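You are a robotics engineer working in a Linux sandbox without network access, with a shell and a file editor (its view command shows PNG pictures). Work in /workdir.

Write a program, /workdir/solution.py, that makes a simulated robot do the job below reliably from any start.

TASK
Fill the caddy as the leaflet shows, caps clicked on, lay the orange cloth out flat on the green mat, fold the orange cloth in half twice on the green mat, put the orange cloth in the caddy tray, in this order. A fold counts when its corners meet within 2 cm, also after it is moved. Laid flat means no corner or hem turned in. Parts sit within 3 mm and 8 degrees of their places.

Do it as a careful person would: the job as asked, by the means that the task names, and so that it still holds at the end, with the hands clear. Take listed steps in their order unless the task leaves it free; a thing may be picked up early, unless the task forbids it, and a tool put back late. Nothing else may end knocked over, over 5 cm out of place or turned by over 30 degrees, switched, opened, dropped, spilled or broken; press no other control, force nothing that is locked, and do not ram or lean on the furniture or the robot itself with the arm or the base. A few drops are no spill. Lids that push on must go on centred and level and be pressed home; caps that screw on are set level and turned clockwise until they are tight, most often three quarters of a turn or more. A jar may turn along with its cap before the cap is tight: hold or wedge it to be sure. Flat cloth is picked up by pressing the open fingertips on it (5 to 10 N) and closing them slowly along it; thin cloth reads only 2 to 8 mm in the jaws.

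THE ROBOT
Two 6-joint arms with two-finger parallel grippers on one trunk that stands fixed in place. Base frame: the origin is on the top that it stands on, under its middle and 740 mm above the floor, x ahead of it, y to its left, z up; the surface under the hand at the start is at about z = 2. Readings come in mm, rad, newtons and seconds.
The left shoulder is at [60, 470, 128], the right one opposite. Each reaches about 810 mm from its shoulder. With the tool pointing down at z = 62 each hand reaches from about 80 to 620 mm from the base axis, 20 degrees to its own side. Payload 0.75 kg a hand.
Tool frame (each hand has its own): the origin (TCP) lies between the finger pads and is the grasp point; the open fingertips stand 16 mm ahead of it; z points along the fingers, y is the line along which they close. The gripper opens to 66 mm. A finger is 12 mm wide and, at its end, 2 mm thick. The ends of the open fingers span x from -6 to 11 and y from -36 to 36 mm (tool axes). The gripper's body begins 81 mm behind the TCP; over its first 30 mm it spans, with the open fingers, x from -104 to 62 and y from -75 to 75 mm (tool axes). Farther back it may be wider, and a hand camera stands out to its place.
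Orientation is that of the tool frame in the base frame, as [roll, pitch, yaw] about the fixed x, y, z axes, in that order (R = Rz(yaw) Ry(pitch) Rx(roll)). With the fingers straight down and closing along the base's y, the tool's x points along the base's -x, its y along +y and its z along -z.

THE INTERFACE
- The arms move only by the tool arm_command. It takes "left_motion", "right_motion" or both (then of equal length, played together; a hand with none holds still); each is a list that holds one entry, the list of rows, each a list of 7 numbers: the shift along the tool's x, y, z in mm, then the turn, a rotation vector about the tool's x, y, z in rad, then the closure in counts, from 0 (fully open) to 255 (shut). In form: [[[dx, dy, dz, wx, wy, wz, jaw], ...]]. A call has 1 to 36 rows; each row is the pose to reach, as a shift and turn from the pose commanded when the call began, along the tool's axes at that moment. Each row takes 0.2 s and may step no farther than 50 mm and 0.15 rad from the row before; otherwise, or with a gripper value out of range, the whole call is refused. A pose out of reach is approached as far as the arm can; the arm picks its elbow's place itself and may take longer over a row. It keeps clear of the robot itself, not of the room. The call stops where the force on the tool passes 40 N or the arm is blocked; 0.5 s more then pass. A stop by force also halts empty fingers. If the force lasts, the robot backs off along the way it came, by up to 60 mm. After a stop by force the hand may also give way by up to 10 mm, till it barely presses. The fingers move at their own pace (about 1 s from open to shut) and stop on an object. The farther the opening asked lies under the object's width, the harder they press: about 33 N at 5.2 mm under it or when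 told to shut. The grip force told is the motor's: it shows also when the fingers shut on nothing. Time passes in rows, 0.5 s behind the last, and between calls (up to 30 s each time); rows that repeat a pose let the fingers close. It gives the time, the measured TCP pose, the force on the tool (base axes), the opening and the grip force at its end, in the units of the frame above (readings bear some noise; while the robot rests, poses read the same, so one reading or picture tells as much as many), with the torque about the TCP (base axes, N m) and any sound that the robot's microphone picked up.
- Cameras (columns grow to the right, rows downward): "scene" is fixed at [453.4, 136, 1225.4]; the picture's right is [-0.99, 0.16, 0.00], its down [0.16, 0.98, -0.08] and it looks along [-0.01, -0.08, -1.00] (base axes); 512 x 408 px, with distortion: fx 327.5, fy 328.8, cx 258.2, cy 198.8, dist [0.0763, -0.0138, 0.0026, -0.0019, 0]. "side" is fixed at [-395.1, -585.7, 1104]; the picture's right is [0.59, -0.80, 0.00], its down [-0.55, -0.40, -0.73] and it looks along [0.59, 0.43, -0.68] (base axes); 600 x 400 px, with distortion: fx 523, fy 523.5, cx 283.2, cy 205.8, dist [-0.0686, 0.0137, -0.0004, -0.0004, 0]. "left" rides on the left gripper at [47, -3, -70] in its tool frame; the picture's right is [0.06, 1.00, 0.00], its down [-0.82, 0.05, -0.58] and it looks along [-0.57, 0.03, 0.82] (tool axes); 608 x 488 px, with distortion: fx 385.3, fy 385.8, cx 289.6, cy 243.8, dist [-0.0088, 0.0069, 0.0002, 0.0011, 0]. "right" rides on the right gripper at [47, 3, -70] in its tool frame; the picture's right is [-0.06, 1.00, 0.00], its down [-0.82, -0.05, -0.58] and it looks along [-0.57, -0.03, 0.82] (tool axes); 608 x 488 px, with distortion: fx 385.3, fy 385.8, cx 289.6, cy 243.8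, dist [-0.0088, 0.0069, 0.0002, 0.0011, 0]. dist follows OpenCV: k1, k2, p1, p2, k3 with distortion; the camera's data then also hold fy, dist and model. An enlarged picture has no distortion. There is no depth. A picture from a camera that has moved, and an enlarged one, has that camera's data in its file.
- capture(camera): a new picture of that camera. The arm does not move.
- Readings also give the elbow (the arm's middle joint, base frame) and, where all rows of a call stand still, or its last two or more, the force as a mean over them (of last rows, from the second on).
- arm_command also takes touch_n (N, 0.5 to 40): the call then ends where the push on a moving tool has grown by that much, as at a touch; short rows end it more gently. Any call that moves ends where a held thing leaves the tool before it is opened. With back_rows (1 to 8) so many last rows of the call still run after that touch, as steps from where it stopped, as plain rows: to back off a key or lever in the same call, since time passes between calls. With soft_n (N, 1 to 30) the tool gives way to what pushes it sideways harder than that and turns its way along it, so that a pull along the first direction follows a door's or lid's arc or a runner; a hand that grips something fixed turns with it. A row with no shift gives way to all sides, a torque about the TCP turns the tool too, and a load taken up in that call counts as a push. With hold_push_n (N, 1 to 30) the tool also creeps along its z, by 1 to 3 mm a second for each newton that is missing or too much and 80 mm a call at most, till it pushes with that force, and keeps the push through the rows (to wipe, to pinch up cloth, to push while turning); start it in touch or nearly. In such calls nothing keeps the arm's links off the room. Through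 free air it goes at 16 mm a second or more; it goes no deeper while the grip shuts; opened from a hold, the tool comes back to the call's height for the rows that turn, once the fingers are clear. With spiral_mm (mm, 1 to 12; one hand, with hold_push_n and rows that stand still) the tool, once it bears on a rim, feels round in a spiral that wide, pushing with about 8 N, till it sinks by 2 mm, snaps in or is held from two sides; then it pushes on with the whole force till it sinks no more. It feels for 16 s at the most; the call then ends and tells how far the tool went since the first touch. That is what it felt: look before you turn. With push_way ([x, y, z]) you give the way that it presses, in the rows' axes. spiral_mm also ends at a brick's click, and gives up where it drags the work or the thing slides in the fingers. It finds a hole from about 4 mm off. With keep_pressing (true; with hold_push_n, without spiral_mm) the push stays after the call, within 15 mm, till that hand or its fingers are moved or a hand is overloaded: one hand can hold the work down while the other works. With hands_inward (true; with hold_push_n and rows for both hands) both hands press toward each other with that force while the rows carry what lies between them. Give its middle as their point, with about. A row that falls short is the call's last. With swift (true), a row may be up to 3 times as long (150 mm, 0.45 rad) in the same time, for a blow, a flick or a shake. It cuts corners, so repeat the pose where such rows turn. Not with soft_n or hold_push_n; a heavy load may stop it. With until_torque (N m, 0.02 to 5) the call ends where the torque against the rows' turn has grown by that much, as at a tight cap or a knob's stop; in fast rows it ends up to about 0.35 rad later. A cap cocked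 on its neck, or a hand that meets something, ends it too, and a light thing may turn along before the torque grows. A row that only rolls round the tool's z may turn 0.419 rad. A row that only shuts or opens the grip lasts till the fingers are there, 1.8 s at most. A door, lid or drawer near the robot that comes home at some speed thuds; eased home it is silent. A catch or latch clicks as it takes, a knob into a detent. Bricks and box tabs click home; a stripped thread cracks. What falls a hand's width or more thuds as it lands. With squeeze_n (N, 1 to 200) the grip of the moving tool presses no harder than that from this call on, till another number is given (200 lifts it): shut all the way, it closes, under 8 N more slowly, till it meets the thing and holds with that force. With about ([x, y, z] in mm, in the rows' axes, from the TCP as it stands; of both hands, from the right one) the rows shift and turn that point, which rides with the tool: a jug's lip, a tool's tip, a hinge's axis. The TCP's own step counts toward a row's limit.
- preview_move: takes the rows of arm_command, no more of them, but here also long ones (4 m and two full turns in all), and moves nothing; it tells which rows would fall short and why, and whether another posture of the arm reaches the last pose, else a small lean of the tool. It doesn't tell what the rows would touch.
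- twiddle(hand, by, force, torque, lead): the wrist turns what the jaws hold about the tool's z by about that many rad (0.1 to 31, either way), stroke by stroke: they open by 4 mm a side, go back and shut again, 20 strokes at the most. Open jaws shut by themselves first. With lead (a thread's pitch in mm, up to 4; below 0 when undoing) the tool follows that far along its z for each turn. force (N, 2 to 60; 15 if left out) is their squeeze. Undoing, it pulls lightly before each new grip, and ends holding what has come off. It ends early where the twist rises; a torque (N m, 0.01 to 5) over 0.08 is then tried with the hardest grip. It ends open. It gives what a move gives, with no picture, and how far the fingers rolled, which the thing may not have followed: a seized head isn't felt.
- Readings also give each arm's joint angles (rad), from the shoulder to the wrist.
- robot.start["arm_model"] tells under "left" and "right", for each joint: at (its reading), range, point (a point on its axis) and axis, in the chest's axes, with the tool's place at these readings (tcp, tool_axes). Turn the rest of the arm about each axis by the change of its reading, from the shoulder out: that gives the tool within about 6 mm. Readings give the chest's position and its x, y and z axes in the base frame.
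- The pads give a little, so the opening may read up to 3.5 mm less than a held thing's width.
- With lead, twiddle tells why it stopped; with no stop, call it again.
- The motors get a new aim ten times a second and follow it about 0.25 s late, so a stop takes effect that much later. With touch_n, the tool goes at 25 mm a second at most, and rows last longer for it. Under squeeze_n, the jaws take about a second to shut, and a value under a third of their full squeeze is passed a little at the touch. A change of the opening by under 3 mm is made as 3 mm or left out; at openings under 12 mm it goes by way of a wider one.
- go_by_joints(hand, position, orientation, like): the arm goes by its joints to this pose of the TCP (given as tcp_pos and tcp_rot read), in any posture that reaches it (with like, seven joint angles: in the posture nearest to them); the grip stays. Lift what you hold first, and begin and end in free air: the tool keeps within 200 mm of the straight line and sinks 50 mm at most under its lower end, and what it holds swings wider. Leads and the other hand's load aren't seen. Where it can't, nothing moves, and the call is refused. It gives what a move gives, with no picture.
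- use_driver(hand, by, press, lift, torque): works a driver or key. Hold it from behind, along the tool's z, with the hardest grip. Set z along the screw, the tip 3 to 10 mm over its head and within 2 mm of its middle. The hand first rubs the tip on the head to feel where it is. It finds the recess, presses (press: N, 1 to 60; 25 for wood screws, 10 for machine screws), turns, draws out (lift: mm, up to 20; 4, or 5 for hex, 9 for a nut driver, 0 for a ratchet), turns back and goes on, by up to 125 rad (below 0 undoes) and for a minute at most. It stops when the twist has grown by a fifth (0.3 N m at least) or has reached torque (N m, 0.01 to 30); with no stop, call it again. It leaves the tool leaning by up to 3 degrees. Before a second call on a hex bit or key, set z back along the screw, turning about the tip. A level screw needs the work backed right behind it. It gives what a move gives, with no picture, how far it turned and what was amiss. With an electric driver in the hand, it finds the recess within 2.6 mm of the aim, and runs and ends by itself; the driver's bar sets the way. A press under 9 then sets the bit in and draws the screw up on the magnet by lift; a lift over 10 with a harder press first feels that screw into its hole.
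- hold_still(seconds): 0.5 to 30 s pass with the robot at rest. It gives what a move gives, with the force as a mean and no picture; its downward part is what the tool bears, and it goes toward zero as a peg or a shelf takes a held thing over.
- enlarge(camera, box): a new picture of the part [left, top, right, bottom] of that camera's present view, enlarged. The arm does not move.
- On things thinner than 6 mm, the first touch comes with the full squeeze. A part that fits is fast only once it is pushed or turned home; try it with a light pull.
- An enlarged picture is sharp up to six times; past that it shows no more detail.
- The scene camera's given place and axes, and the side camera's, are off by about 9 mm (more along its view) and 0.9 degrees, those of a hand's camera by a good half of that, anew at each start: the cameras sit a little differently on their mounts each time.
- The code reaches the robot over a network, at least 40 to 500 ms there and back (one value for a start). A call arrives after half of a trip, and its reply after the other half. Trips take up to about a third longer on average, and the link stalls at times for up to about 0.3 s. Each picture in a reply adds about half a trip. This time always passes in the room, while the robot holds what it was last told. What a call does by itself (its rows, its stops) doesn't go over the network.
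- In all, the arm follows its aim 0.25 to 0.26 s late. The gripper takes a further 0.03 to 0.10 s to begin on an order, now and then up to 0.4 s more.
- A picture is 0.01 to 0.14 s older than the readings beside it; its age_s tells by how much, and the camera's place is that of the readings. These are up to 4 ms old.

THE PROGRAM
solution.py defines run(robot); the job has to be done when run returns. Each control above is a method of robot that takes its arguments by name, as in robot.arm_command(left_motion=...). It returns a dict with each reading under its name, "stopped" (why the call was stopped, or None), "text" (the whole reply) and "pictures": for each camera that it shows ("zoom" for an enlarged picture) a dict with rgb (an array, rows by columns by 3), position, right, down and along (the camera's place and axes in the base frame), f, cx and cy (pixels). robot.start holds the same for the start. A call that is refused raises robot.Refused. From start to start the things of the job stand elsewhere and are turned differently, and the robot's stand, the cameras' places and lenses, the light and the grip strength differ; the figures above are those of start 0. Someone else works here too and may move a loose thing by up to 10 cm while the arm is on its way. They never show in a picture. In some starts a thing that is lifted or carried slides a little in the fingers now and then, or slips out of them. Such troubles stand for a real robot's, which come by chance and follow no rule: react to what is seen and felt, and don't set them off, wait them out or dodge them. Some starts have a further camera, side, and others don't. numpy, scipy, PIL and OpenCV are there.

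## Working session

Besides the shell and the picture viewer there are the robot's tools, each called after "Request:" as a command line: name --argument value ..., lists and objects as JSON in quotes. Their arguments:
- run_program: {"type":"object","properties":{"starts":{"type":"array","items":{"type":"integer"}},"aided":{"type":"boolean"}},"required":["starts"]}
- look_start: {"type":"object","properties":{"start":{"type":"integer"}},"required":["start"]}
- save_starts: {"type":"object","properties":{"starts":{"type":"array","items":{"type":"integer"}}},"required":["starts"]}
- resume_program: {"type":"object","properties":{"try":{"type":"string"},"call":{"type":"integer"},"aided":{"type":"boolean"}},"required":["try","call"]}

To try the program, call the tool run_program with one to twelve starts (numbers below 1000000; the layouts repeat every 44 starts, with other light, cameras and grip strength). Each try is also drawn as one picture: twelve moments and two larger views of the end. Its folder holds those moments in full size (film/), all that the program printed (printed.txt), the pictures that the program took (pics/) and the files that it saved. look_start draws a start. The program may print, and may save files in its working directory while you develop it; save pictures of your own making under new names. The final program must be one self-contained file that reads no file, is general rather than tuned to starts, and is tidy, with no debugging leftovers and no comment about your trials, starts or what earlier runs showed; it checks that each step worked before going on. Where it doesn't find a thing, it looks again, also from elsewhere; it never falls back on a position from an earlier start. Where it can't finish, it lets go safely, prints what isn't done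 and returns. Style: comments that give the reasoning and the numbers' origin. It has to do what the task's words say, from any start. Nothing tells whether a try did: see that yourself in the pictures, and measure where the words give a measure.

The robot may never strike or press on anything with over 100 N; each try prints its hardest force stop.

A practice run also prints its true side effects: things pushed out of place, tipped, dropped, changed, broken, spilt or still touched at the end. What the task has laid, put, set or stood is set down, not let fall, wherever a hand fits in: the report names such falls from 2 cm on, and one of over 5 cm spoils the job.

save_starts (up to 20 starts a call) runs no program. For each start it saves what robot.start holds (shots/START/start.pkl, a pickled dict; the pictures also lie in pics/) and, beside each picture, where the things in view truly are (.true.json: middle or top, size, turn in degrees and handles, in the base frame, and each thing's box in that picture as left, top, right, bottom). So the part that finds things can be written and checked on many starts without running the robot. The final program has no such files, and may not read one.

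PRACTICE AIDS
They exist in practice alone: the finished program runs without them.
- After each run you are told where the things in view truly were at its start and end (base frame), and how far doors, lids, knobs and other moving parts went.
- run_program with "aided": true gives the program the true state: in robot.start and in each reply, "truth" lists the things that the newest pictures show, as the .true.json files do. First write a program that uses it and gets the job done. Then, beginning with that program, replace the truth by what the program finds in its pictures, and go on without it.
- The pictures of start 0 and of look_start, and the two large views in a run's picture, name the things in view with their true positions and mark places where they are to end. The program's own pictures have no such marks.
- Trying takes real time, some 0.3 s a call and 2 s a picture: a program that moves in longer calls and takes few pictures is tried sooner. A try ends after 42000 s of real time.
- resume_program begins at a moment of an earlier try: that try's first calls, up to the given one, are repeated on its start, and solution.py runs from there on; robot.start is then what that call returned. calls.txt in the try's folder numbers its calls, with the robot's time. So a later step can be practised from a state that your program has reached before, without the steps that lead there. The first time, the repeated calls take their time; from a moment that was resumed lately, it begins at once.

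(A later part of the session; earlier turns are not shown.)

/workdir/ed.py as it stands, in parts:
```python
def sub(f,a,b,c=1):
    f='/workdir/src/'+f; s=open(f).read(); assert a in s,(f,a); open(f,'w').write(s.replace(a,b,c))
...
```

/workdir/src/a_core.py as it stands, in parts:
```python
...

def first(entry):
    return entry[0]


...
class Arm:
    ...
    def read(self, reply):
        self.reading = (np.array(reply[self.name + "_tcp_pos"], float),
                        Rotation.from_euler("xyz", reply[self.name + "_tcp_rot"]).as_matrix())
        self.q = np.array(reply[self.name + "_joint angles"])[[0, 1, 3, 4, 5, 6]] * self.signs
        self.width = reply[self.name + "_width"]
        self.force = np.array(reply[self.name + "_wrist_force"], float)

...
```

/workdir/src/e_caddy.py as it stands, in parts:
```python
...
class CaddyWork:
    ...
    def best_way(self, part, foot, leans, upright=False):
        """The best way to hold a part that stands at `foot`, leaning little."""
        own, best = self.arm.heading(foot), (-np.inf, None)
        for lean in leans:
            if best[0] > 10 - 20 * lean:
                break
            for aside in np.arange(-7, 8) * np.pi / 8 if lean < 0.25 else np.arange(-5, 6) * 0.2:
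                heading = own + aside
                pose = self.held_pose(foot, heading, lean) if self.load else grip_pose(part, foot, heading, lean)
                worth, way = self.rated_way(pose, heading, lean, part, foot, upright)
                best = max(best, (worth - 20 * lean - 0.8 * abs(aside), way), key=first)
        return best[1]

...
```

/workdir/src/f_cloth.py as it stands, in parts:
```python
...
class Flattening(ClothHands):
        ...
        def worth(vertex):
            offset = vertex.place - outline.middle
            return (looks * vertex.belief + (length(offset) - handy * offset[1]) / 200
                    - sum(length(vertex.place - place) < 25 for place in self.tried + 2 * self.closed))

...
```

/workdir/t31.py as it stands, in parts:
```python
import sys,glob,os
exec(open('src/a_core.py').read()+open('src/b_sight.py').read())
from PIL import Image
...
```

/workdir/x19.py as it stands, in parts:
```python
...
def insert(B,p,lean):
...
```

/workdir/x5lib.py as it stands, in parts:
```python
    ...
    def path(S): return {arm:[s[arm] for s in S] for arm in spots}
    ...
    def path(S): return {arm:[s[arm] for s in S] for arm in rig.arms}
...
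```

```bash
cd /workdir && cat src/d_parts.py; cat src/dev.py src/devc.py src/devk.py x42.py x40.py mk.sh final.py
```

```text
# ---------------------------------------------------------------------------
# The caddy's parts: their shapes, the room around them, and how a hand can get at them.
# ---------------------------------------------------------------------------

TIP = np.array([3.0, 0.0, 16.0])  # midway between the fingertips' ends, in the tool's axes
CRUISE = 118.0  # above the tallest thing among the parts, the capped spray in its well


OTHER, WHITE, TEAL, PURPLE, YELLOW, RED, BLUE, BLACK = range(1, 9)
UNSURE = -1  # glossy or mottled: no edge is looked for there


def ramp(values, low, high):
    return np.clip((values - low) / (high - low), 0, 1)


def likeness(colours, paint):
    """From 0 to 1, how well these colours suit a paint.  The ranges allow for shade and colour casts."""
    hue, saturation, value = np.moveaxis(cv2.cvtColor(colours.astype(np.float32), cv2.COLOR_RGB2HSV), -1, 0)
    if paint == WHITE:
        return ramp(colours[..., 0] / (colours[..., 2] + 1), 0.82, 0.94) * ramp(saturation, 0.3, 0.2) * ramp(value, 55, 85)
    if paint == BLACK:
        return ramp(value, 100, 70) * ramp(np.ptp(colours, axis=-1), 20, 9)
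    if paint <= OTHER:
        return 0 * hue
    middle, half, vivid = {TEAL: (178, 17, 0.5), PURPLE: (274, 26, 0.33), YELLOW: (47, 11, 0.55),
                           RED: (356, 19, 0.24), BLUE: (221, 14, 0.52)}[paint]
    off = np.abs((hue - middle + 180) % 360 - 180)
    return ramp(off, half + 4, half - 4) * ramp(saturation, vivid - 0.1, vivid + 0.1) * ramp(value, 14, 28)


class Part:
    """A round thing that rises from `foot` along `axis`.  The fingertips reach down to `grip` above that.

    Its profile is a list of (height, radius, paint from there to the next), measured in close views.
    """

    def __init__(self, name, profile, grip, well=None, on=None, seat=None, depth=None):
        self.name, self.profile, self.grip = name, np.array(profile, float), grip
        self.height, self.radius = self.profile[:, :2].max(0)
        self.opening = 2 * self.radius + 16
        self.well, self.on, self.seat, self.depth = well, on, seat, depth
        self.foot, self.axis, self.done = None, Z, False

    @property
    def middle(self):
        return self.foot + self.axis * self.height / 2

    @property
    def lies(self):
        return self.axis[2] < 0.5

    def around(self, heights, radii, angles, pose=None):
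        """Points at these heights, radii and angles, and the level way outward at each."""
        foot, axis = pose or (self.foot, self.axis)
        first = unit(np.cross(axis, X if abs(axis[0]) < 0.9 else Y))
        out = np.cos(angles)[..., None] * first + np.sin(angles)[..., None] * np.cross(axis, first)
        return foot + np.asarray(heights)[..., None] * axis + np.asarray(radii)[..., None] * out, out

    def skin(self, pose):
        heights = np.linspace(0, self.height, 2 + int(self.height / 20))
        return self.around(heights[:, None], self.radius, np.arange(8) * np.pi / 4, pose)[0].reshape(-1, 3)

    def draw(self, labels, camera, own=True, pose=None):
        """Paints the part into a picture of labels, its farthest rings first."""
        foot, axis = pose or (self.foot, self.axis)
        heights, radii, paints = self.profile.T
        rings = self.around(heights[:, None], radii[:, None], np.linspace(0, 2 * np.pi, 32), pose)[0]
        if camera.depth(rings).min() < 10:
            return
        rings, eye = (camera.project(rings) * 16).astype(np.int32), (camera.position - foot) @ axis
        for k in np.argsort(-np.abs((heights[1:] + heights[:-1]) / 2 - eye) - 1e-3 * (radii[1:] + radii[:-1])):
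            cv2.fillConvexPoly(labels, cv2.convexHull(np.vstack(rings[k:k + 2])), int(paints[k]) if own else -1, shift=4)


def make_parts():
    """In the leaflet's order.  A cap's seat is the height of its rim on its holder, `depth` below the neck's top."""
    spray = Part("spray", [(0, 15.2, WHITE), (50.3, 15.45, TEAL), (56.8, 15.4, WHITE), (61.3, 15.25, WHITE),
                           (67.8, 10.2, UNSURE), (77.6, 10.1, UNSURE), (77.6, 6, UNSURE), (90, 6, UNSURE),
                           (90, 0, 0)], 36, well=1)
    pot = Part("putty pot", [(0, 19.25, WHITE), (28.3, 19.35, PURPLE), (32.2, 19.3, WHITE), (35, 19.25, WHITE),
                             (35.5, 16.3, WHITE), (41.5, 16.3, WHITE), (42, 14.55, BLUE), (42, 0, 0)], 24, well=2)
    tube = Part("swab tube", [(0, 8.9, YELLOW), (25.5, 9.2, WHITE), (49.6, 9.15, YELLOW), (62, 8.95, YELLOW),
                              (62, 7.2, YELLOW), (70, 7.2, YELLOW), (70, 6.5, UNSURE), (70, 0, 0)], 36, well=4)
    brush = Part("brush", [(0, 6.85, RED), (48.5, 6.85, OTHER), (58, 6.7, OTHER), (58, 5.8, BLACK), (72, 7.45, BLACK),
                           (78, 6, BLACK), (78, 0, 0)], 32, well=3)
    caps = [Part(name, [(0, radius, paint), (height - 0.6, radius, paint), (height, radius - 0.6, paint), (height, 0, 0)],
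                 grip, None, *fit)
            for name, paint, radius, height, grip, *fit in (("teal cap", TEAL, 12.4, 25.2, 6, spray, 68.5, 9.5),
                                                            ("purple cap", PURPLE, 19.2, 9.9, 2.5, pot, 36, 6.2),
                                                            ("black cap", BLACK, 9.33, 13.9, 3, tube, 62, 8))]
    return [spray, pot, tube, *caps, brush]


def colours_at(camera, pixels):
    return np.stack([sample(camera.smooth[..., k], pixels) for k in range(3)], -1)


class PartFit:
    """A part's shape laid on a picture.  `spread` is how far foot and axis may be from `pose`, as a matrix.

    `cover` labels the picture with -1 wherever something else is in front of the part.
    """

    def __init__(self, camera, part, pose, spread, cover, reach=3.0):
        def moved(change):
            change = spread @ change[:6]
            return pose[0] + change[:3], turn(change[3:]) @ pose[1]

        def misses(change):
            # Blur and gloss swell or shrink the whole outline by up to half a pixel: the last unknown.
            off = camera.project(part.around(*marks[found].T, moved(change))[0]) - pixels[found]
            return (off * normals[found]).sum(1) + 0.4 * change[6] * outward[found]

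        def costs(change):
            # Neighbouring marks err together, so each counts as good to two pixels; far ones count less.
            values = misses(change)
            return np.r_[values / 2 / (1 + (values / max(0.6, width / 5)) ** 2) ** 0.25, change]

        change, scale = np.zeros(7), camera.focus[0] / camera.depth(pose[0] + pose[1] * part.height / 2)
        for width in np.maximum(2.5, reach * scale * np.array([1, 0.5, 0.25, 0])):
            marks, pixels, normals, outward, found = self.edges(camera, part, moved(change), cover, width)
            if found.sum() < 6:
                break
            change = least_squares(costs, change).x
        self.pose, self.count = moved(change), 0 if found.sum() < 6 else (np.abs(misses(change)) < 1.2).sum()
        self.share = self.count / max(1, len(marks))
        self.good = self.count >= 12 and self.share >= 0.4
        self.debug = (marks, pixels, normals, found); self.swell = change[6]

    @staticmethod
    def edges(camera, part, pose, cover, width):
        """Marks (height, radius, angle) on the visible edges, and where the picture has each."""
        labels = np.zeros(cover.shape, np.int32)
        part.draw(labels, camera, pose=pose)
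        labels[cover < 0] = -1
        eye, first = camera.position - pose[0], part.around(0, 0, np.array([0, np.pi / 2]), pose)[1]
        toward, far = np.arctan2(*(first @ eye)[::-1]), length(first @ eye)
        step, marks, onward = max(1.0, 2.5 * length(eye) / camera.focus[0]), [], []
        for (low, r0, _), (high, r1, _) in zip(part.profile[:-1], part.profile[1:]):
            for angle in np.linspace(0, 2 * np.pi, int(2 * np.pi * r0 / step), endpoint=False):
                marks.append((low, r0, angle))
                onward.append((low, r0, angle + 0.02))
            slope = (r1 - r0) / max(high - low, 1e-6)
            cosine = (r0 + slope * (eye @ pose[1] - low)) / far
            for z in np.arange(low + step / 2, high, step) if abs(cosine) < 1 else ():
                for angle in toward + np.arccos(cosine) * np.array([-1, 1]):
                    marks.append((z, r0 + slope * (z - low), angle))
                    onward.append((z + 0.2, r0 + slope * (z + 0.2 - low), angle))
        marks = np.array(marks)
        points = part.around(*marks.T, pose)[0]
        pixels = camera.project(points)
        normals = unit(camera.project(part.around(*np.array(onward).T, pose)[0]) - pixels)[:, ::-1] * [-1, 1]
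        back, ahead = (sample(labels, pixels + side * 1.2 * normals, 0) for side in (-1, 1))
        shown = camera.sees(points, 4) & (back != ahead) & (np.minimum(back, ahead) >= 0) & (np.maximum(back, ahead) > OTHER)
        if part.done and part.well:
            shown &= marks[:, 0] > CADDY_TOP - CADDY_FLOOR + 1
        marks, pixels, normals, back, ahead = (values[shown] for values in (marks, pixels, normals, back, ahead))
        if len(marks) == 0:
            return marks, pixels, normals, back, np.zeros(0, bool)
        # An edge is where one paint gives way to the other, and exactly where the colour changes most.
        steps = np.arange(-width - 1.5, width + 1.51, 0.5)
        colours = colours_at(camera, pixels[:, None] + steps[:, None] * normals[:, None])
        paints = sum(likeness(colours, paint) * (1.0 * (ahead == paint) - (back == paint))[:, None]
                     for paint in np.unique(part.profile[:, 2]))
        rises = np.maximum(paints[:, 6:] - paints[:, :-6], 0)
        changes = length(colours[:, 2:] - colours[:, :-2])[:, 2:-2]
        steps = steps[3:-3]
        best = np.argmax(rises * np.sqrt(changes) * (1 - 0.5 * (steps / width) ** 2), 1)
        weights = changes ** 3 * (np.abs(steps - steps[best, None]) < 1.6) + 1e-9
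        shift = weights @ steps / weights.sum(1)
        outward = 1 * (ahead == 0) - (back == 0)
        return marks, pixels + shift[:, None] * normals, normals, outward, rises[np.arange(len(best)), best] > 0.3


def pose_score(camera, part, feet, axis, cover):
    """For each of these feet, how well the picture shows the part rising from it, and how much of it."""
    heights, radii, paints = part.profile.T
    aside, stands = unit(np.cross(axis, camera.position - feet)), axis[2] > 0.5
    toward = np.cross(aside, axis)

    def evidence(paint, offset):
        pixels = camera.project(feet + offset)
        shown = camera.sees(feet + offset, 0) & (sample(cover, pixels, 0) == 0)
        return np.where(shown, likeness(colours_at(camera, pixels)[None], paint)[0], np.nan)

    scores = {}
    for k in np.nonzero(paints > OTHER)[0]:
        z, r, rise = heights[k:k + 2].mean(), radii[k:k + 2].mean(), heights[k + 1] - heights[k]
        # From above, a standing part shows its top; a lying one shows even its narrow bands.
        if radii[k + 1] == 0:
            inner = [z * axis + 1.3 * r * way for way in (toward, -toward, aside, -aside) if stands]
        else:
            inner = [h * axis + r * (np.cos(a) * toward + np.sin(a) * aside) for a in (-0.7, 0, 0.7) if rise > (7.5 if stands else 3)
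                     for h in np.linspace(heights[k], heights[k + 1], 3 + int(rise / 20))[1:-1]]
        for offset in inner:
            scores.setdefault(paints[k], []).append(evidence(paints[k], offset))
    # Its first paint must end at its foot and its sides, or any large patch of it would do.
    halo = [(radii[0] + 5) * (toward if stands else -axis)] + [side * (radii[0] + 4) * aside + heights[1] / 3 * axis for side in (-1, 1)]
    beyond = np.nan_to_num([evidence(paints[0], offset) for offset in halo]).mean(0)
    means = [np.nansum(values, 0) / np.maximum(np.isfinite(values).sum(0), 1) for values in scores.values()]
    shown = np.isfinite(np.vstack(list(scores.values()))).mean(0)
    return (np.mean(means, 0) + np.min(means, 0)) / 2 - beyond, ramp(shown, 0.5, 1)


def find_part(part, views, spots, lying):
    """How well the views (camera, cover) agree on the part standing or lying at one of these spots, and its pose there."""
    likely, middles = np.zeros(len(spots), bool), spots + (part.radius if lying else min(part.height, 24) / 2) * Z
    for camera, _ in views:
        painted = np.max([likeness(camera.smooth, paint) for paint in part.profile[:, 2]], 0)
        likely |= camera.sees(middles, 0) & (sample(painted, camera.project(middles)) > 0.3)
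    best = (0, None, Z)
    if not likely.any():
        return best
    axes = [level(angle) for angle in np.arange(36) * np.pi / 18] if lying else [Z]
    feet = [middles[likely] - part.height / 2 * axis if lying else spots[likely] for axis in axes]
    scores, weights = np.moveaxis([[pose_score(camera, part, *pose, cover) for pose in zip(feet, axes)] for camera, cover in views], 2, 0)
    total = (scores * weights).sum(0) / (0.2 + weights.sum(0))
    # The best few candidates are checked by their edges.
    for _ in range(5):
        way, place = np.unravel_index(np.argmax(total), total.shape)
        if total.max() > 0.25:
            fit = max((PartFit(camera, part, (feet[way][place], axes[way]), np.diag([4, 4, 0.3, 0, 0, 0.1 * lying]), cover, 4)
                       for camera, cover in views), key=lambda fit: fit.count * fit.share)
            if fit.good and total.max() * fit.share > best[0]:
                best = (total.max() * fit.share, *fit.pose)
        total[length(feet - feet[way][place]) < 12] = 0
    return best


def find_well(camera, centre, radius, cover):
    """The middle of the dark well that is within some 8 mm of `centre`; or None."""
    cues, hidden = cue_images(camera.rgb), grown(cover < 0, 3)
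    rim = round_edge(centre, radius, BRIGHTER, 60)

    def contrast(shift):
        inner, outer = (camera.project(rim[:, :3] + shift + side * rim[:, 6:9]) for side in (-1.2, 1.2))
        shown = camera.sees(rim[:, :3] + shift) & (sample(hidden, inner, 0) == 0) & (sample(hidden, outer, 0) == 0)
        return (shown * (sample(cues[BRIGHTER], outer) - sample(cues[BRIGHTER], inner)).clip(-0.3, 0.3)).sum()

    def misses(change):
        return ((camera.project(rim[found, :3] + at_height(change, 0)) - pixels[found]) * normals[found]).sum(1)

    shift = max((x * X + y * Y for x in np.arange(-8, 8.1) for y in np.arange(-8, 8.1)), key=contrast)[:2]
    for reach in (6, 3):
        rows = np.c_[rim[:, :3] + at_height(shift, 0), rim[:, 3:]]
        shown, found, pixels, normals = find_edges(camera, cues, hidden, rows, reach)
        if found.sum() < 15:
            return None
        shift = least_squares(misses, shift, loss="soft_l1", f_scale=0.5).x
    return centre + at_height(shift, 0) if (np.abs(misses(shift)) < 1.5).sum() > 0.65 * shown.sum() else None


def finger_cover(camera, pose, width):
    """A picture of labels with -1 on the hand's own fingers."""
    cover = np.zeros(camera.rgb.shape[:2], np.int32)
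    points = finger_points(width)
    for side in (-1, 1):
        finger = pose[0] + points[(points[:, 1] * side > 0) & (points[:, 2] > -50)] @ pose[1].T
        cv2.fillConvexPoly(cover, cv2.convexHull(camera.project(finger).astype(np.int32)), -1)
    return cover


def box_points(low, high, step):
    grid = np.meshgrid(*(np.linspace(a, b, 2 + int((b - a) / step)) for a, b in zip(low, high)))
    points = np.stack(grid, -1).reshape(-1, 3)
    return points[np.any((points == low) | (points == high), 1)]


# The gripper's rails, its marker cube and its wrist by the task's text, and its camera.  The points
# lie closer than the brush is thick.  Nothing else may stand between the camera and the fingertips.
HAND_BODY = np.vstack([box_points((-35, -75, -111), (35, 75, -81), 13), box_points((-104, -35, -135), (-35, 35, -81), 13),
                       box_points((-40, -40, -200), (40, 40, -111), 30),
                       [(x, y, z) for x, z in ((38, -76), (47, -70), (56, -64), (64, -58), (72, -77), (62, -111))
                        for y in range(-22, 23, 11)]])
LINE_OF_SIGHT = np.linspace((47, 0, -70), (20, 0, -5), 7)


def finger_points(width):
    """The fingers taper toward their ends: 10 by 2 mm there, 54 by 24 mm at the body."""
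    return np.array([(x, side * (width / 2 + out), TIP[2] - back) for back in (0, 8, 16, 28, 42, 60, 80)
                     for x in np.linspace(-2 - 0.25 * back, 8 + 0.2 * back, 2 + back // 25)
                     for out in (0, min(2.5 + 0.3 * back, 24)) for side in (-1, 1)])


def box_gap(points, low, high):
    beyond = np.maximum(np.asarray(low) - points, points - np.asarray(high))
    return length(np.maximum(beyond, 0)) + np.minimum(beyond.max(-1), 0)


def room_gap(mat, points):
    """How far these points stay from the wall, the leaflet's easel and the phones' rack."""
    own = mat.own(points)
    # The leaflet leans back by 25 degrees; 19 are reckoned with.
    return min(376 - own[:, 0].max(), box_gap(own - 0.35 * own[:, 2:] * X, (168, -480, 0), (400, -22, 275)).min(),
               box_gap(own, (50, 588, 0), (140, 1000, 148)).min(), box_gap(own, (140, 588, 0), (400, 1000, 300)).min())


def part_gap(part, points):
    along = (points - part.foot) @ part.axis
    beyond = np.c_[length(points - part.foot - along[:, None] * part.axis) - part.radius,
                   np.abs(along - part.height / 2) - part.height / 2]
    return (length(np.maximum(beyond, 0)) + np.minimum(beyond.max(1), 0)).min()


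def tip_pose(tip, axes):
    return np.asarray(tip, float) - axes @ TIP, axes


def lying_grip_pose(part, foot, axes):
    """The fingertips go past a lying part's middle line, as far as the table lets them; None if that is too little."""
    across = foot + (part.grip + 4) * part.axis
    lowest = (finger_points(part.opening) - TIP) @ axes[2]
    past = min((part.radius - 1.5 + lowest.min()) / -axes[2, 2], 9)
    return tip_pose(across + past * axes[:, 2], axes) if past > 1.5 else None


def grip_pose(part, foot, heading, lean):
    """The pads bear on the two lines down the part's sides, which leaning fingers have to cross."""
    axes = tool_axes(heading, lean)
    if lean == 0:
        return tip_pose(foot + part.grip * Z, axes)
    # The camera's housing lies 74 mm behind the fingertips and 61 mm aside: it must clear the table.
    low = max(part.grip + 5 * np.sin(lean), 5 + 61 * np.sin(lean) - 74 * np.cos(lean))
    if low > part.height - 3.5:
        return None
    past = np.clip((part.height - 3 - low) / np.cos(lean), 3, 9)
    return tip_pose(foot + low * Z + past * np.sin(lean) * level(heading), axes)


# ---- dev only ----
import builtins, pickle, time, traceback
np.set_printoptions(suppress=True,linewidth=200,precision=1)
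def print(*a):
    with open('out.txt','a') as f: builtins.print(*a,file=f)
class Spy:
    def __init__(s,robot):
        s._r=robot; s.start=robot.start; s.Refused=robot.Refused; s.log=[]; s.t0=time.time(); s.last=robot.start; s.truth={}; s.npic=0; s.quiet=False
        s.note(robot.start); s.my=s.truth['green mat']['top'][1] if 'green mat' in s.truth else None
    def note(s,r):
        T=r.get('truth') or []
        for t in (T['things'] if isinstance(T,dict) else T): s.truth[t['name']]=t
    def __getattr__(s,k):
        f=getattr(s._r,k)
        def g(**kw):
            r=f(**kw); s.note(r)
            d={a:v for a,v in r.items() if a!='pictures'}; d.update(call=k,kw=kw,wall=time.time()-s.t0); s.log.append(d)
            if 'time_s' in r: s.last=r
            if k=='go_by_joints' and not s.quiet: print(f"  #{len(s.log)} t={r['time_s']} gbj {kw['hand']}",np.array(r[kw['hand']+'_tcp_pos'])-kw['position'],r['stopped'])
            if k=='arm_command' and not s.quiet:
                o={a:v for a,v in kw.items() if 'motion' not in a}
                for h in ('left','right'):
                    if h+'_motion' in kw:
                        arm=getattr(DEV['rig'],h); arm.read(r); p=arm.pose[0]; m=kw[h+'_motion'][0]
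                        print(f"  #{len(s.log)} t={r['time_s']} w={time.time()-s.t0:.0f} {h[0]} n={len(m)} jaw={m[-1][6]} p={p} err={(p-arm.target[0]) if arm.target else ''} F={r[h+'_wrist_force']} wd={r[h+'_width']} {o or ''}")
            if r.get('stopped'): print(f'     #{len(s.log)} TEXT',r['stopped'][:160])
            if 'heard' in r: print(f'     #{len(s.log)} SOUND',r['heard'])
            return r
        return g
DEV={}
def tw(p):
    """true base frame -> my frame"""
    rig=DEV['rig']; return rig.mat.world(np.array(p,float)-[374,rig.robot.my,0])
def tcloth(tag=''):
    c=DEV['rig'].robot.truth['orange cloth']; C=tw(c['own_corners'])
    if tag: print('  CLOTH',tag,C.round().astype(int).tolist(),c['lies_open'],c['top_z'])
    return C
def film(name,P,half=260):
    rig=DEV['rig']; r=rig.robot
    if name not in rig.fixed_cameras: return
    c=Camera(r.start['pictures'][name]); u=c.project(np.array(P,float)); k=half*c.focus[0]/c.depth(P); H,W=c.rgb.shape[:2]
    r.enlarge(camera=name,box=[int(v) for v in (max(0,u[0]-k*W/H),max(0,u[1]-k),min(W,u[0]+k*W/H),min(H,u[1]+k))])
_lf=Rig.learn_from
def _learn_from(self,arm,camera):
    n=len(arm.sightings); c=_lf(self,arm,camera)
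    if len(arm.sightings)>n:
        s=arm.sightings[-1][1]; d=s.change[:3]+np.cross(s.change[3:6],arm.pose[0]-s.camera.position)
        print(f'  #{len(self.robot.log)} sight {arm.name} n={s.count} share={s.share:.2f} tip moved {d} rot {length(s.change[3:6])*57.3:.2f}')
    else: print(f'  #{len(self.robot.log)} no sighting {arm.name}')
    return c
Rig.learn_from=_learn_from
def dev_run(robot,job):
    spy=Spy(robot); rig=DEV['rig']=Rig(spy)
    try: job(rig)
    except Exception: print(traceback.format_exc())
    finally: pickle.dump(spy.log,open('log.pkl','wb'))
def save_outline(o,tag,marks=()):
    """plan picture of an outline + its cameras, for offline work"""
    C=tcloth(); n=len(DEV['rig'].robot.log)+DEV.get('base',0); save_state()
    pickle.dump(dict(cams=[{k:v for k,v in c.__dict__.items() if k!="smooth"} for c in o.cameras],around=o.origin+330,C=C,mat=DEV['rig'].mat.place,tag=tag,marks=marks),open(f'o{n:03d}.pkl','wb'))
def save_state():
    rig=DEV['rig']; keep=lambda o,drop:{k:v for k,v in o.__dict__.items() if k not in drop}
    pickle.dump(dict(arms=[dict(keep(a,('sightings','lens')),sightings=[(q,dict(equations=s.equations,places=s.places,pose=(s.camera.position,s.camera.axes))) for q,s in a.sightings]) for a in rig.arms],
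        mat=rig.mat.place,anchor=rig.landmarks[0].place,caddy=rig.caddy.place,empty=rig.caddy.empty,my=rig.robot.my,truth=rig.robot.truth),open(f's{len(rig.robot.log)+DEV.get("base",0):03d}.pkl','wb'))
def resume_run(robot,job,run,call):
    import types
    st=pickle.load(open(f'/workdir/runs/{run}/s{call:03d}.pkl','rb')); import os; p=f'/workdir/runs/{run}/start.pkl'; start=pickle.load(open(p if os.path.exists(p) else f'/workdir/shots/{int(run.split("start")[1])%44}/start.pkl','rb'))
    spy=Spy(robot); spy.start=start; spy.truth=st['truth']; spy.my=st['my']; rig=DEV['rig']=Rig(spy); DEV['base']=call
    rig.caddy=Caddy(st['caddy']); rig.caddy.empty=st['empty']; rig.mat=Mat(st['mat'],rig.caddy); rig.mat.loose=.5; rig.surveyed=True; an=Caddy(st.get('anchor',st['caddy'])); an.stale=True; rig.landmarks=[an,rig.mat]
    for a,d in zip(rig.arms,st['arms']):
        a.__dict__.update(d); a.gains=d.get('gains'); a.sightings=[(q,types.SimpleNamespace(equations=s['equations'],places=s['places'],camera=a.lens.placed(*s['pose']))) for q,s in d['sightings']]
    try: job(rig)
    except Exception: print(traceback.format_exc())
    finally: pickle.dump(spy.log,open('log.pkl','wb'))
# ---- dev: caddy notes ----
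NAMES=dict(zip(['spray','putty pot','swab tube','teal cap','purple cap','black cap','brush'],['screen spray','putty pot','yellow swab tube','teal spray cap','purple pot cap','black tube cap','red dust brush']))
SHOTS=[]
def tpart(p):
    t=DEV['rig'].robot.truth.get(NAMES[p.name])
    return (np.full(3,np.nan),None) if t is None else (tw(t['centre'])-Z*p.height/2,t.get('tilt'))
def _cnote(B,tag,part,*a):
    rig=B.rig; n=len(rig.robot.log)+DEV.get('base',0); f2=lambda v:np.array2string(np.asarray(v),precision=2); t=f'#{n} t={rig.robot.last.get("time_s")} {tag} {part and part.name}'
    tr=tpart(part) if part else None
    if tag=='found': print(t,[(p.name[:3],None if p.foot is None else length(p.foot-tpart(p)[0]).round(1).item()) for p in B.parts if not p.done])
    elif tag in('pick','put'): print(t.upper(),part.foot,'lean %.2f head %.2f gap %.1f'%(a[0].lean,a[0].heading,a[0].gap))
    elif tag=='spot': print('  ',t,'moved',f2(a[0].pose[0]-part.foot),'vs true',a[0].pose[0]-tr[0],tr[1],a[0].count,'%.2f'%a[0].share)
    elif tag=='load': print('  ',t,'moved',f2((a[0].pose[0]-B.load_pose()[0])@B.arm.pose[1]),'tilt',(a[0].pose[1]-B.load_pose()[1])@B.arm.pose[1][:,:2]*57.3,'vs true',a[0].pose[0]-tr[0],tr[1],[round(float(f.share),2) for f in a[2]],'w',B.arm.width)
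    elif tag=='well': print('  ',t,None if a[0] is None else f2(a[0]-rig.caddy.well(part.well)))
    elif tag in('hover','peck','in'): print('  ',t,f2(a[0]),'F',B.arm.force)
    elif tag=='press': print('  ',t,a[0],a[1].get('heard'),a[2],'true',tr[0]-tpart(part.on)[0],tr[1],tpart(part.on)[1],'F',B.arm.force)
    else: print(t,*a)
CaddyWork.note=_cnote


# ---- dev: cloth notes ----
def _cnote(self,tag,o=None,pair=()):
    rig=self.rig; r=rig.robot
    if 'orange cloth' in r.truth:
        c=r.truth['orange cloth']; C=tw(c['own_corners']); t=f"{C.round().astype(int).tolist()} {c['lies_open']} {c['top_z']}"
    else: C=np.zeros((4,3)); t=''
    extra=' '.join('c%d:%.0f/%.2f'%(np.argmin(length(C-v.place)),length(C-v.place).min(),v.belief) for v in pair)
    print(f"K #{len(r.log)+DEV.get('base',0)} t={r.last.get('time_s',0):.0f} w={time.time()-r.t0:.0f} |{tag} {extra}| {[a.width for a in rig.arms]} |{t}")
    if o is not None and not DEV.get('dry'):
        n=len(r.log)+DEV.get('base',0); save_state()
        pickle.dump(dict(cams=[{k:v for k,v in c.__dict__.items() if k!="smooth"} for c in o.cameras],around=o.origin+330,C=C,mat=rig.mat.place,tag=tag,marks=[(v.place,v.place) for v in pair]),open(f'o{n:03d}.pkl','wb'))
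ClothHands.note=_cnote
def _shot(self,tag,*arms):
    if DEV.get('shots',1):
        for a in arms: self.rig.picture(a)
    self.note(tag+' '+' '.join(str(tip_of(a).round().astype(int)).replace(' ',',') for a in self.rig.arms))
ClothHands.shot=_shot
_cn=ClothHands.note
def _cnote2(self,tag,o=None,pair=()):
    _cn(self,tag,o,pair)
    if tag.startswith('taut') and DEV.get('hangs') and not DEV.get('dry'):
        P=(tip_of(self.rig.left)+tip_of(self.rig.right))/2-120*Z
        film('side' if 'side' in self.rig.fixed_cameras else 'scene',P,220)
ClothHands.note=_cnote2
def _cnote3(self,tag,o=None,pair=()):
    _cnote2(self,tag,o,pair)
    if tag.startswith(('trail','pair','smooth')) and not DEV.get('dry') and time.time()-self.rig.robot.t0>DEV.get('cap',1e9): raise Trouble('dev cap')
ClothHands.note=_cnote3
def run(robot):
    pickle.dump(dict(robot.start),open('start.pkl','wb'))
    spy=Spy(robot); spy.quiet=True; DEV['shots']=1; DEV['cap']=CAP; job=Job(spy); DEV['rig']=job.rig
    T=spy.truth.get('screen spray'); caddy=T and length(np.array(T['centre'][:2])-[661,254])<3
    try:
        try:
            job.rig.survey()
            if caddy: job.parts.fill()
            else: job.rig.caddy.empty=set(); job.put_cloth_away()
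            print('DONE')
        except Exception: print(traceback.format_exc()); print('NOTDONE',job.step)
        job.leave()
    except Exception: print(traceback.format_exc())
    finally: pickle.dump(spy.log,open('log.pkl','wb'))
CAP=3000
def run(robot):
    pickle.dump(dict(robot.start),open('start.pkl','wb'))
    spy=Spy(robot); spy.quiet=True; DEV['shots']=1; DEV['cap']=CAP; job=Job(spy); DEV['rig']=job.rig
    try:
        try:
            if CLOTH_ONLY: job.rig.survey(); job.rig.caddy.empty=set(); job.put_cloth_away()
            else: job.do()
            print('DONE')
        except Exception: print(traceback.format_exc()); print('NOTDONE',job.step)
        job.leave()
    except Exception: print(traceback.format_exc())
    finally: pickle.dump(spy.log,open('log.pkl','wb'))
CAP=6300; CLOTH_ONLY=False
#!/bin/bash
# usage: mk.sh xN.py  -> solution.py (dev build)
cat src/[a-z]_*.py src/dev.py src/devc.py src/devk.py "$@" > solution.py && python3 -c "import ast;ast.parse(open('solution.py').read())"
"""clean build: final.py [out]"""
import re,glob,sys,ast
s=''.join(open(f).read() for f in sorted(glob.glob('/workdir/src/[a-z]_*.py')))
s=re.sub(r'    def note\(self, \*a\):\n        pass\n\n','',s)
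s=''.join(l for l in s.splitlines(True) if not re.match(r'\s*(self|cloth)\.(note|shot|debug)\b',l))
ast.parse(s); assert not re.search(r'\.(note|shot|debug)\b',s)
open(sys.argv[1] if len(sys.argv)>1 else '/workdir/solution.py','w').write(s); print(len(s.splitlines()),'lines')
```

```bash
cd /workdir && python3 - <<'E'
import sys; sys.path.insert(0,'/workdir')
from ed import sub
sub('a_core.py','def first(entry):\n    return entry[0]','def merit(entry):\n    """The key for choosing among tuples that begin with what each is worth."""\n    return entry[0]')
s=open('src/e_caddy.py').read().replace('key=first','key=merit'); open('src/e_caddy.py','w').write(s)
E
grep -n "merit\|key=lambda" src/*.py | head -40; cat src/c_rig.py
```

```text
src/a_core.py:28:def merit(entry):
src/c_rig.py:127:                expected, aim = min(steps, key=lambda step: length(step[0][0] - arm.reading[0])
src/d_parts.py:226:                       for camera, cover in views), key=lambda fit: fit.count * fit.share)
src/e_caddy.py:89:                best = max(best, (worth - 20 * lean - 0.8 * abs(aside), way), key=merit)
src/e_caddy.py:98:            best = max(best, (worth - 4 * abs(lean) - 20 * abs(roll) + 20 * (lean == RIGHTING), way), key=merit)
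src/e_caddy.py:159:            for part in sorted(wanted, key=lambda part: (part.on is not None, -part.radius)) * (len(views) > 1):
src/e_caddy.py:163:                    _, part.foot, part.axis = max((find_part(part, views, spots, lying) for lying in ways), key=merit)
src/e_caddy.py:317:            best = max(best or spot, spot, key=merit)
src/f_cloth.py:34:        bend, middles, self.hems = min((self.sides(rim, nearest + k) for k in range(-8, 9, 2)), key=lambda s: s[0])
src/f_cloth.py:297:                axes = max((pose[1] for pose in poses[:2]), key=lambda axes: axes[2, 2])
src/f_cloth.py:460:        for place in sorted(outline.rim[::25], key=lambda place: length(place - self.spot)):
src/f_cloth.py:533:        vertex = max(outline.vertices(), key=lambda v: v.place @ (0.35 * self.left_way - self.along) - 4 * min(v.flaw, 5))
src/f_cloth.py:618:        for _, pair, sides, angle, aside in sorted(offers, key=lambda offer: offer[0]):
src/f_cloth.py:656:            spots[arm] = min(needed(options), key=lambda option: option[0])[1:]


# ---------------------------------------------------------------------------
# The robot as a whole: moving its arms to true poses, and looking.
# ---------------------------------------------------------------------------

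ROW_TIME, ROWS_A_CALL = 0.2, 36
SHUT, FULL_WIDTH = 255, 66.0
# Views of a point from which an arm's errors can be told apart, as
# (heading away from the arm's own, lean, spin, distance).
CALIBRATION_VIEWS = [(0, 0.0, 0, 400), (0.45, 0.35, 0.3, 280), (0, 0.0, 0.9, 260), (0, 0.55, 0, 270),
                     (-0.45, 0.3, -0.3, 250), (0, 0.0, -0.9, 260)]


def jaw_for(width):
    return int(round(np.clip(SHUT * (1 - width / FULL_WIDTH), 0, SHUT)))


def jaw_steps(arm, count):
    """Even steps to the opening asked for.  Under 12 mm the gripper follows no small steps, so that part is one."""
    jaws = np.linspace(jaw_for(arm.width), arm.jaw, count + 1)[1:]
    return np.where(jaws > jaw_for(13), max(arm.jaw, jaw_for(13)), jaws)


class Rig:
    def __init__(self, robot):
        self.robot = robot
        self.left, self.right = Arm("left", robot.start), Arm("right", robot.start)
        self.arms = (self.left, self.right)
        self.fixed_cameras = [name for name in ("scene", "side") if name in robot.start["pictures"]]
        self.caddy = self.mat = self.landmarks = None
        self.surveyed, self.heard, self.time = False, [], 0.0

    def rows_for(self, arm, poses):
        """What the joints have to read at each of these true poses."""
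        plan = [arm.joints_for(pose, 0.08) for pose in poses]
        if any(q is None for q in plan):
            raise Setback("the %s hand cannot reach %s" % (arm.name, poses[-1][0].round()))
        return plan

    def move(self, paths, speed=190.0, turning=0.55, jaws=None, rest=0, free=True, **options):
        """Takes each arm's tool through its list of true poses along straight lines, in step.

        Speed is in mm/s and turning in rad/s.  `free` says that nothing pushes on the tools, so
        that where they end tells of the joints' friction.
        """
        corners = {arm: [arm.target or arm.pose] + list(path) for arm, path in paths.items()}
        poses = {arm: [] for arm in paths}
        for k in range(len(next(iter(paths.values())))):
            seconds = max(max(length(c[k + 1][0] - c[k][0]) / speed,
                              length(turn_of(c[k][1].T @ c[k + 1][1])) / turning) for c in corners.values())
            count = max(1, int(np.ceil(seconds / ROW_TIME)))
            for arm, c in corners.items():
                poses[arm] += [between(c[k], c[k + 1], (n + 1) / count) for n in range(count)]
        plans = {arm: self.rows_for(arm, poses[arm] + poses[arm][-1:] * rest) for arm in paths}
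        for arm, path in paths.items():
            arm.target = path[-1]
        return self.play(plans, jaws, free, **options)

    def swing(self, goals, jaws=None):
        """Takes each arm to a true pose by turning its joints evenly, which no wrist can snag on."""
        ends = {arm: self.rows_for(arm, [pose])[0] for arm, pose in goals.items()}
        count = 1 + int(max(np.abs(q - arm.q).max() for arm, q in ends.items()) / 0.12)
        for arm, pose in goals.items():
            arm.target = pose
        return self.play({arm: list(np.linspace(arm.q, q, count + 1)[1:]) for arm, q in ends.items()}, jaws)

    def play(self, plans, jaws=None, free=True, **options):
        """Sends each arm through its list of joint readings; returns the last reply."""
        before = {arm: arm.q for arm in plans}
        for arm, jaw in (jaws or {}).items():
            arm.jaw = jaw
        steps = {arm: [(arm.forward(arm.q), arm.aim)] + [(arm.forward(q), arm.command_for(q)) for q in plan]
                 for arm, plan in plans.items()}
        rows = {arm: [] for arm in plans}
        for k in range(1, len(next(iter(steps.values())))):
            # A row may step 50 mm and 0.15 rad at the most; a longer one is cut up.
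            count = 1 + int(max(max(length(s[k][1][0] - s[k - 1][1][0]) / 48,
                                    length(turn_of(s[k - 1][1][1].T @ s[k][1][1])) / 0.135) for s in steps.values()))
            for arm, s in steps.items():
                rows[arm] += [tuple(between(a, b, (n + 1) / count) for a, b in zip(s[k - 1], s[k]))
                              for n in range(count)]
        first, total = 0, len(next(iter(rows.values())))
        while first < total:
            # Beyond 1.4 rad from a call's start, rotation vectors step farther than their turns do.
            last = first + 1
            while last < min(total, first + ROWS_A_CALL) and all(
                    length(turn_of(arm.aim[1].T @ rows[arm][last][1][1])) < 1.4 for arm in rows):
                last += 1
            reply = self.send({arm: rows[arm][first:last] for arm in rows}, **options)
            first = total if reply["stopped"] else last
        for arm in plans:
            if free and not reply["stopped"]:
                arm.learn(before[arm])
        return reply

    def send(self, rows, gradually=False, **options):
        """One call.  Rows are (reading expected, pose commanded) for each arm.

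        The fingers are told their new opening at once, or gradually over the rows.
        """
        motions = {}
        for arm, steps in rows.items():
            position, axes = arm.aim
            jaws = jaw_steps(arm, len(steps)) if gradually else [arm.jaw] * len(steps)
            motions[arm.name + "_motion"] = [[
                [*map(float, axes.T @ (aim[0] - position)), *map(float, turn_of(axes.T @ aim[1])), int(round(jaw))]
                for (_, aim), jaw in zip(steps, jaws)]]
        try:
            reply = self.robot.arm_command(**motions, **options)
        except self.robot.Refused as refusal:
            raise Setback("a move was refused: %s" % refusal)
        self.heard.append(str(reply.get("heard", "")))
        self.time = reply["time_s"]
        shortfalls = [float(mm) + 100 * float(rad) for mm, rad in re.findall(r"short by ([\d.]+) mm and ([\d.]+) rad", reply["text"])]
        if max(shortfalls, default=0) > 15 and not reply["stopped"] and any(
                np.abs(motion)[..., :6].max() > 1e-6 for motion in motions.values()):
            reply["stopped"] = "out of reach"
        for arm in self.arms:
            arm.read(reply)
        for arm, steps in rows.items():
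            expected, arm.aim = steps[-1]
            if "is now the measured one" in (reply["stopped"] or "") and "touch_n" not in options:
                arm.aim = arm.reading
            elif reply["stopped"]:
                # The robot has put the command where the tool got to, which only the readings tell.
                expected, aim = min(steps, key=lambda step: length(step[0][0] - arm.reading[0])
                                    + 100 * length(turn_of(step[0][1].T @ arm.reading[1])))
                arm.aim = (aim[0] + arm.reading[0] - expected[0], aim[1])
            elif "hold_push_n" in options:
                ahead = arm.aim[1] @ options.get("push_way", Z)
                arm.aim = (arm.aim[0] + ahead * (ahead @ (arm.reading[0] - expected[0])), arm.aim[1])
            else:
                continue
            arm.goal, arm.target, arm.aim_known = arm.q, None, False
        if reply["stopped"] and "touch_n" not in options and "spiral_mm" not in options:
            raise Setback("a move was stopped: " + reply["stopped"])
        return reply

    def stay(self, jaws, rows=1, **options):
        """Works the fingers and leaves the commanded poses as they are."""
        for arm, jaw in jaws.items():
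            arm.jaw = jaw
        return self.send({arm: [(arm.reading, arm.aim)] * rows for arm in jaws}, **options)

    def settle(self, arms, within=1.5, tries=3):
        """Repeats the last pose until the tools stand that near to it."""
        for _ in range(tries):
            off = [arm for arm in arms if length(arm.pose[0] - arm.target[0]) > within]
            if not off:
                return
            for arm in off:
                arm.goal = arm.q
            self.move({arm: [arm.target] for arm in off})

    def ease_in(self, arm, pose):
        """Comes down on a pose from 20 mm above it, and returns the picture taken there.

        Every joint gets a run-up well beyond its friction, always from the same side.  So the tool
        ends within about half a millimetre of where it did the time before.
        """
        q, above = self.rows_for(arm, [pose, raised(pose, 20)])
        above = np.where(np.abs(q - above) < 0.002, q, above)
        # What the way down lacks of that is made up beforehand, up there, where nothing is near.
        extra = np.where(q > above, 1, -1) * np.maximum(0.012 + FRICTION - np.abs(q - above), 0)
        arm.target = pose
        self.play({arm: [above] + [above - share * extra for share in (1, 1, 0.5)]
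                   + list(np.linspace(above, q, 6))}, free=False)
        return self.picture(arm)

    def ease_on(self, arm, depth):
        """Goes straight down from where the tool is.  Joints that would barely move are left stuck."""
        change = self.rows_for(arm, [raised(arm.pose, -depth)])[0] - arm.q
        shares = np.linspace(0, 1, 4 + int(depth / 6))[1:]
        self.play({arm: [arm.goal + share * change * (np.abs(change) > 0.0015) for share in shares]}, free=False)
        arm.target = None

    def picture(self, arm):
        """A picture from the hand's camera, with the pose that the camera truly has."""
        picture = self.robot.capture(camera=arm.name)["pictures"][arm.name]
        if arm.gains is None:
            arm.gains = white_balance(picture["rgb"])
        camera = Camera(picture, arm.gains)
        arm.read_camera(camera)
        camera = camera.placed(*arm.eye(arm.pose))
        camera.fingers = finger_cover(camera, arm.pose, arm.width) < 0
        return camera

    def learn_from(self, arm, camera):
        """Refines the arm's errors by the landmarks in its newest picture, and places that anew."""
        span, slack = (0.14, 15) if not arm.sightings else (0.05, 8) if len(arm.sightings) < 4 else (0.012, 3)
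        seen = Sighting(camera, self.landmarks, span, slack)
        if seen.good:
            seen.camera = arm.lens.placed(seen.camera.position, seen.camera.axes)  # the picture itself isn't kept
            arm.sightings.append((arm.q, seen))
            calibrate(self.arms, self.landmarks, 0.01 if self.surveyed else 100)
        return camera.placed(*arm.eye(arm.pose))

    def look(self, arm):
        return self.learn_from(arm, self.picture(arm))

    def view_of(self, arm, point, aside=0.0, lean=0.0, spin=0.0, distance=300.0, high=0.2):
        """The tool's pose that shows the point `high` rad above the picture's middle, clear of the fingers."""
        axes = tool_axes(arm.heading(point) + aside, lean, spin)
        sight = axes @ arm.mount[1] @ unit([0, -np.tan(high), 1])
        return np.asarray(point) - distance * sight - axes @ arm.mount[0], axes

    def home(self, arm):
        """A pose above the table in front of the arm's shoulder, out of the other arm's way."""
        inward = -np.sign(arm.shoulder[1])
        return at_height(arm.shoulder + 250 * level(0.3 * inward), 280), tool_axes(0.3 * inward)

    def fix_aim(self, arm):
        """Makes the commanded pose known: rows go from it, and go_by_joints alone sets it outright."""
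        arm.goal = arm.q
        aim = arm.command_for(arm.q)
        try:
            reply = self.robot.go_by_joints(hand=arm.name, position=aim[0].tolist(),
                                            orientation=Rotation.from_matrix(aim[1]).as_euler("xyz").tolist(),
                                            like=np.insert(arm.q * arm.signs, 2, 0).tolist())
        except self.robot.Refused:
            return
        arm.read(reply)
        arm.aim, arm.aim_known, arm.goal, arm.target = aim, not reply["stopped"], arm.q, None

    def rise(self, arms, height=240):
        """Lifts the hands straight up, as near to this height as they can."""
        paths = {}
        for arm in arms:
            place, axes = arm.pose
            poses = [(at_height(place, max(place[2], z)), axes) for z in np.arange(height, 0, -20)]
            paths[arm] = [next((pose for pose in poses if arm.reaches(pose)), arm.pose)]
            arm.target = None
        self.move(paths, free=False)

    def go_home(self, arms):
        self.rise(arms)
        for arm in arms:
            self.fix_aim(arm)
        self.swing({arm: self.home(arm) for arm in arms})

    def find_station(self, rough):
        """Finds caddy and mat with the left hand's camera.  The caddy so found anchors the frame."""
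        for view in CALIBRATION_VIEWS:
            self.swing({self.left: self.view_of(self.left, at_height(rough.place, 10) - 30 * Y, *view[:3], 400)})
            camera = self.picture(self.left)
            self.caddy = find_caddy(camera)
            seen = self.caddy and Sighting(camera, [self.caddy], 0.1, 25)
            self.mat = seen and seen.good and find_mat(seen.camera, self.caddy)
            if self.mat:
                self.mat.loose, self.landmarks = 8.0, [self.caddy, self.mat]
                self.learn_from(self.left, camera)
                return
        raise Trouble("the caddy and the mat were not found")

    def survey(self):
        """Finds the mat and the caddy, and calibrates both arms on them."""
        self.go_home(self.arms)
        for name in self.fixed_cameras:
            picture = self.robot.capture(camera=name)["pictures"][name]
            rough = find_caddy(Camera(picture, white_balance(picture["rgb"])))
            if rough:
                break
        else:
            raise Trouble("no fixed camera shows the caddy")
        self.find_station(rough)
        for arm in self.arms:
            # The caddy has the most edges; where it is out of reach, the arm's side of the mat serves.
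            middle = self.mat.world([0, np.sign(arm.shoulder[1]) * 130, 0])
            point = self.caddy.world([90, -50, 10]) if arm is self.left else self.mat.world([60, 90, 0])
            pictures = []
            for target in (point, middle, self.mat.world([0, 0, 0])):
                for view in CALIBRATION_VIEWS[len(arm.sightings) == 1:]:
                    poses = [self.view_of(arm, place, *view) for place in (target, middle)]
                    self.swing({arm: poses[0] if arm.reaches(poses[0], 0.6) else poses[1]})
                    pictures.append(self.look(arm).rgb)
                # The last view is of the mat alone, against which the black fingertips stand out.
                self.swing({arm: self.view_of(arm, middle, 0, 0.15, 0, 300)})
                camera = self.picture(arm)
                arm.tips = find_tips(arm, pictures + [camera.rgb])
                self.learn_from(arm, camera)
                if len(arm.sightings) >= 5 and arm.tips is not None:
                    break
            else:
                raise Trouble("the %s hand's camera could not be calibrated" % arm.name)
            self.swing({arm: self.home(arm)})
            self.mat.loose = 0.5
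        # The caddy is loose: from here on it is tracked, and only the mat still serves for calibration.
        self.surveyed = self.caddy.stale = True
        self.caddy = self.mat.caddy = Caddy(self.caddy.place)
```

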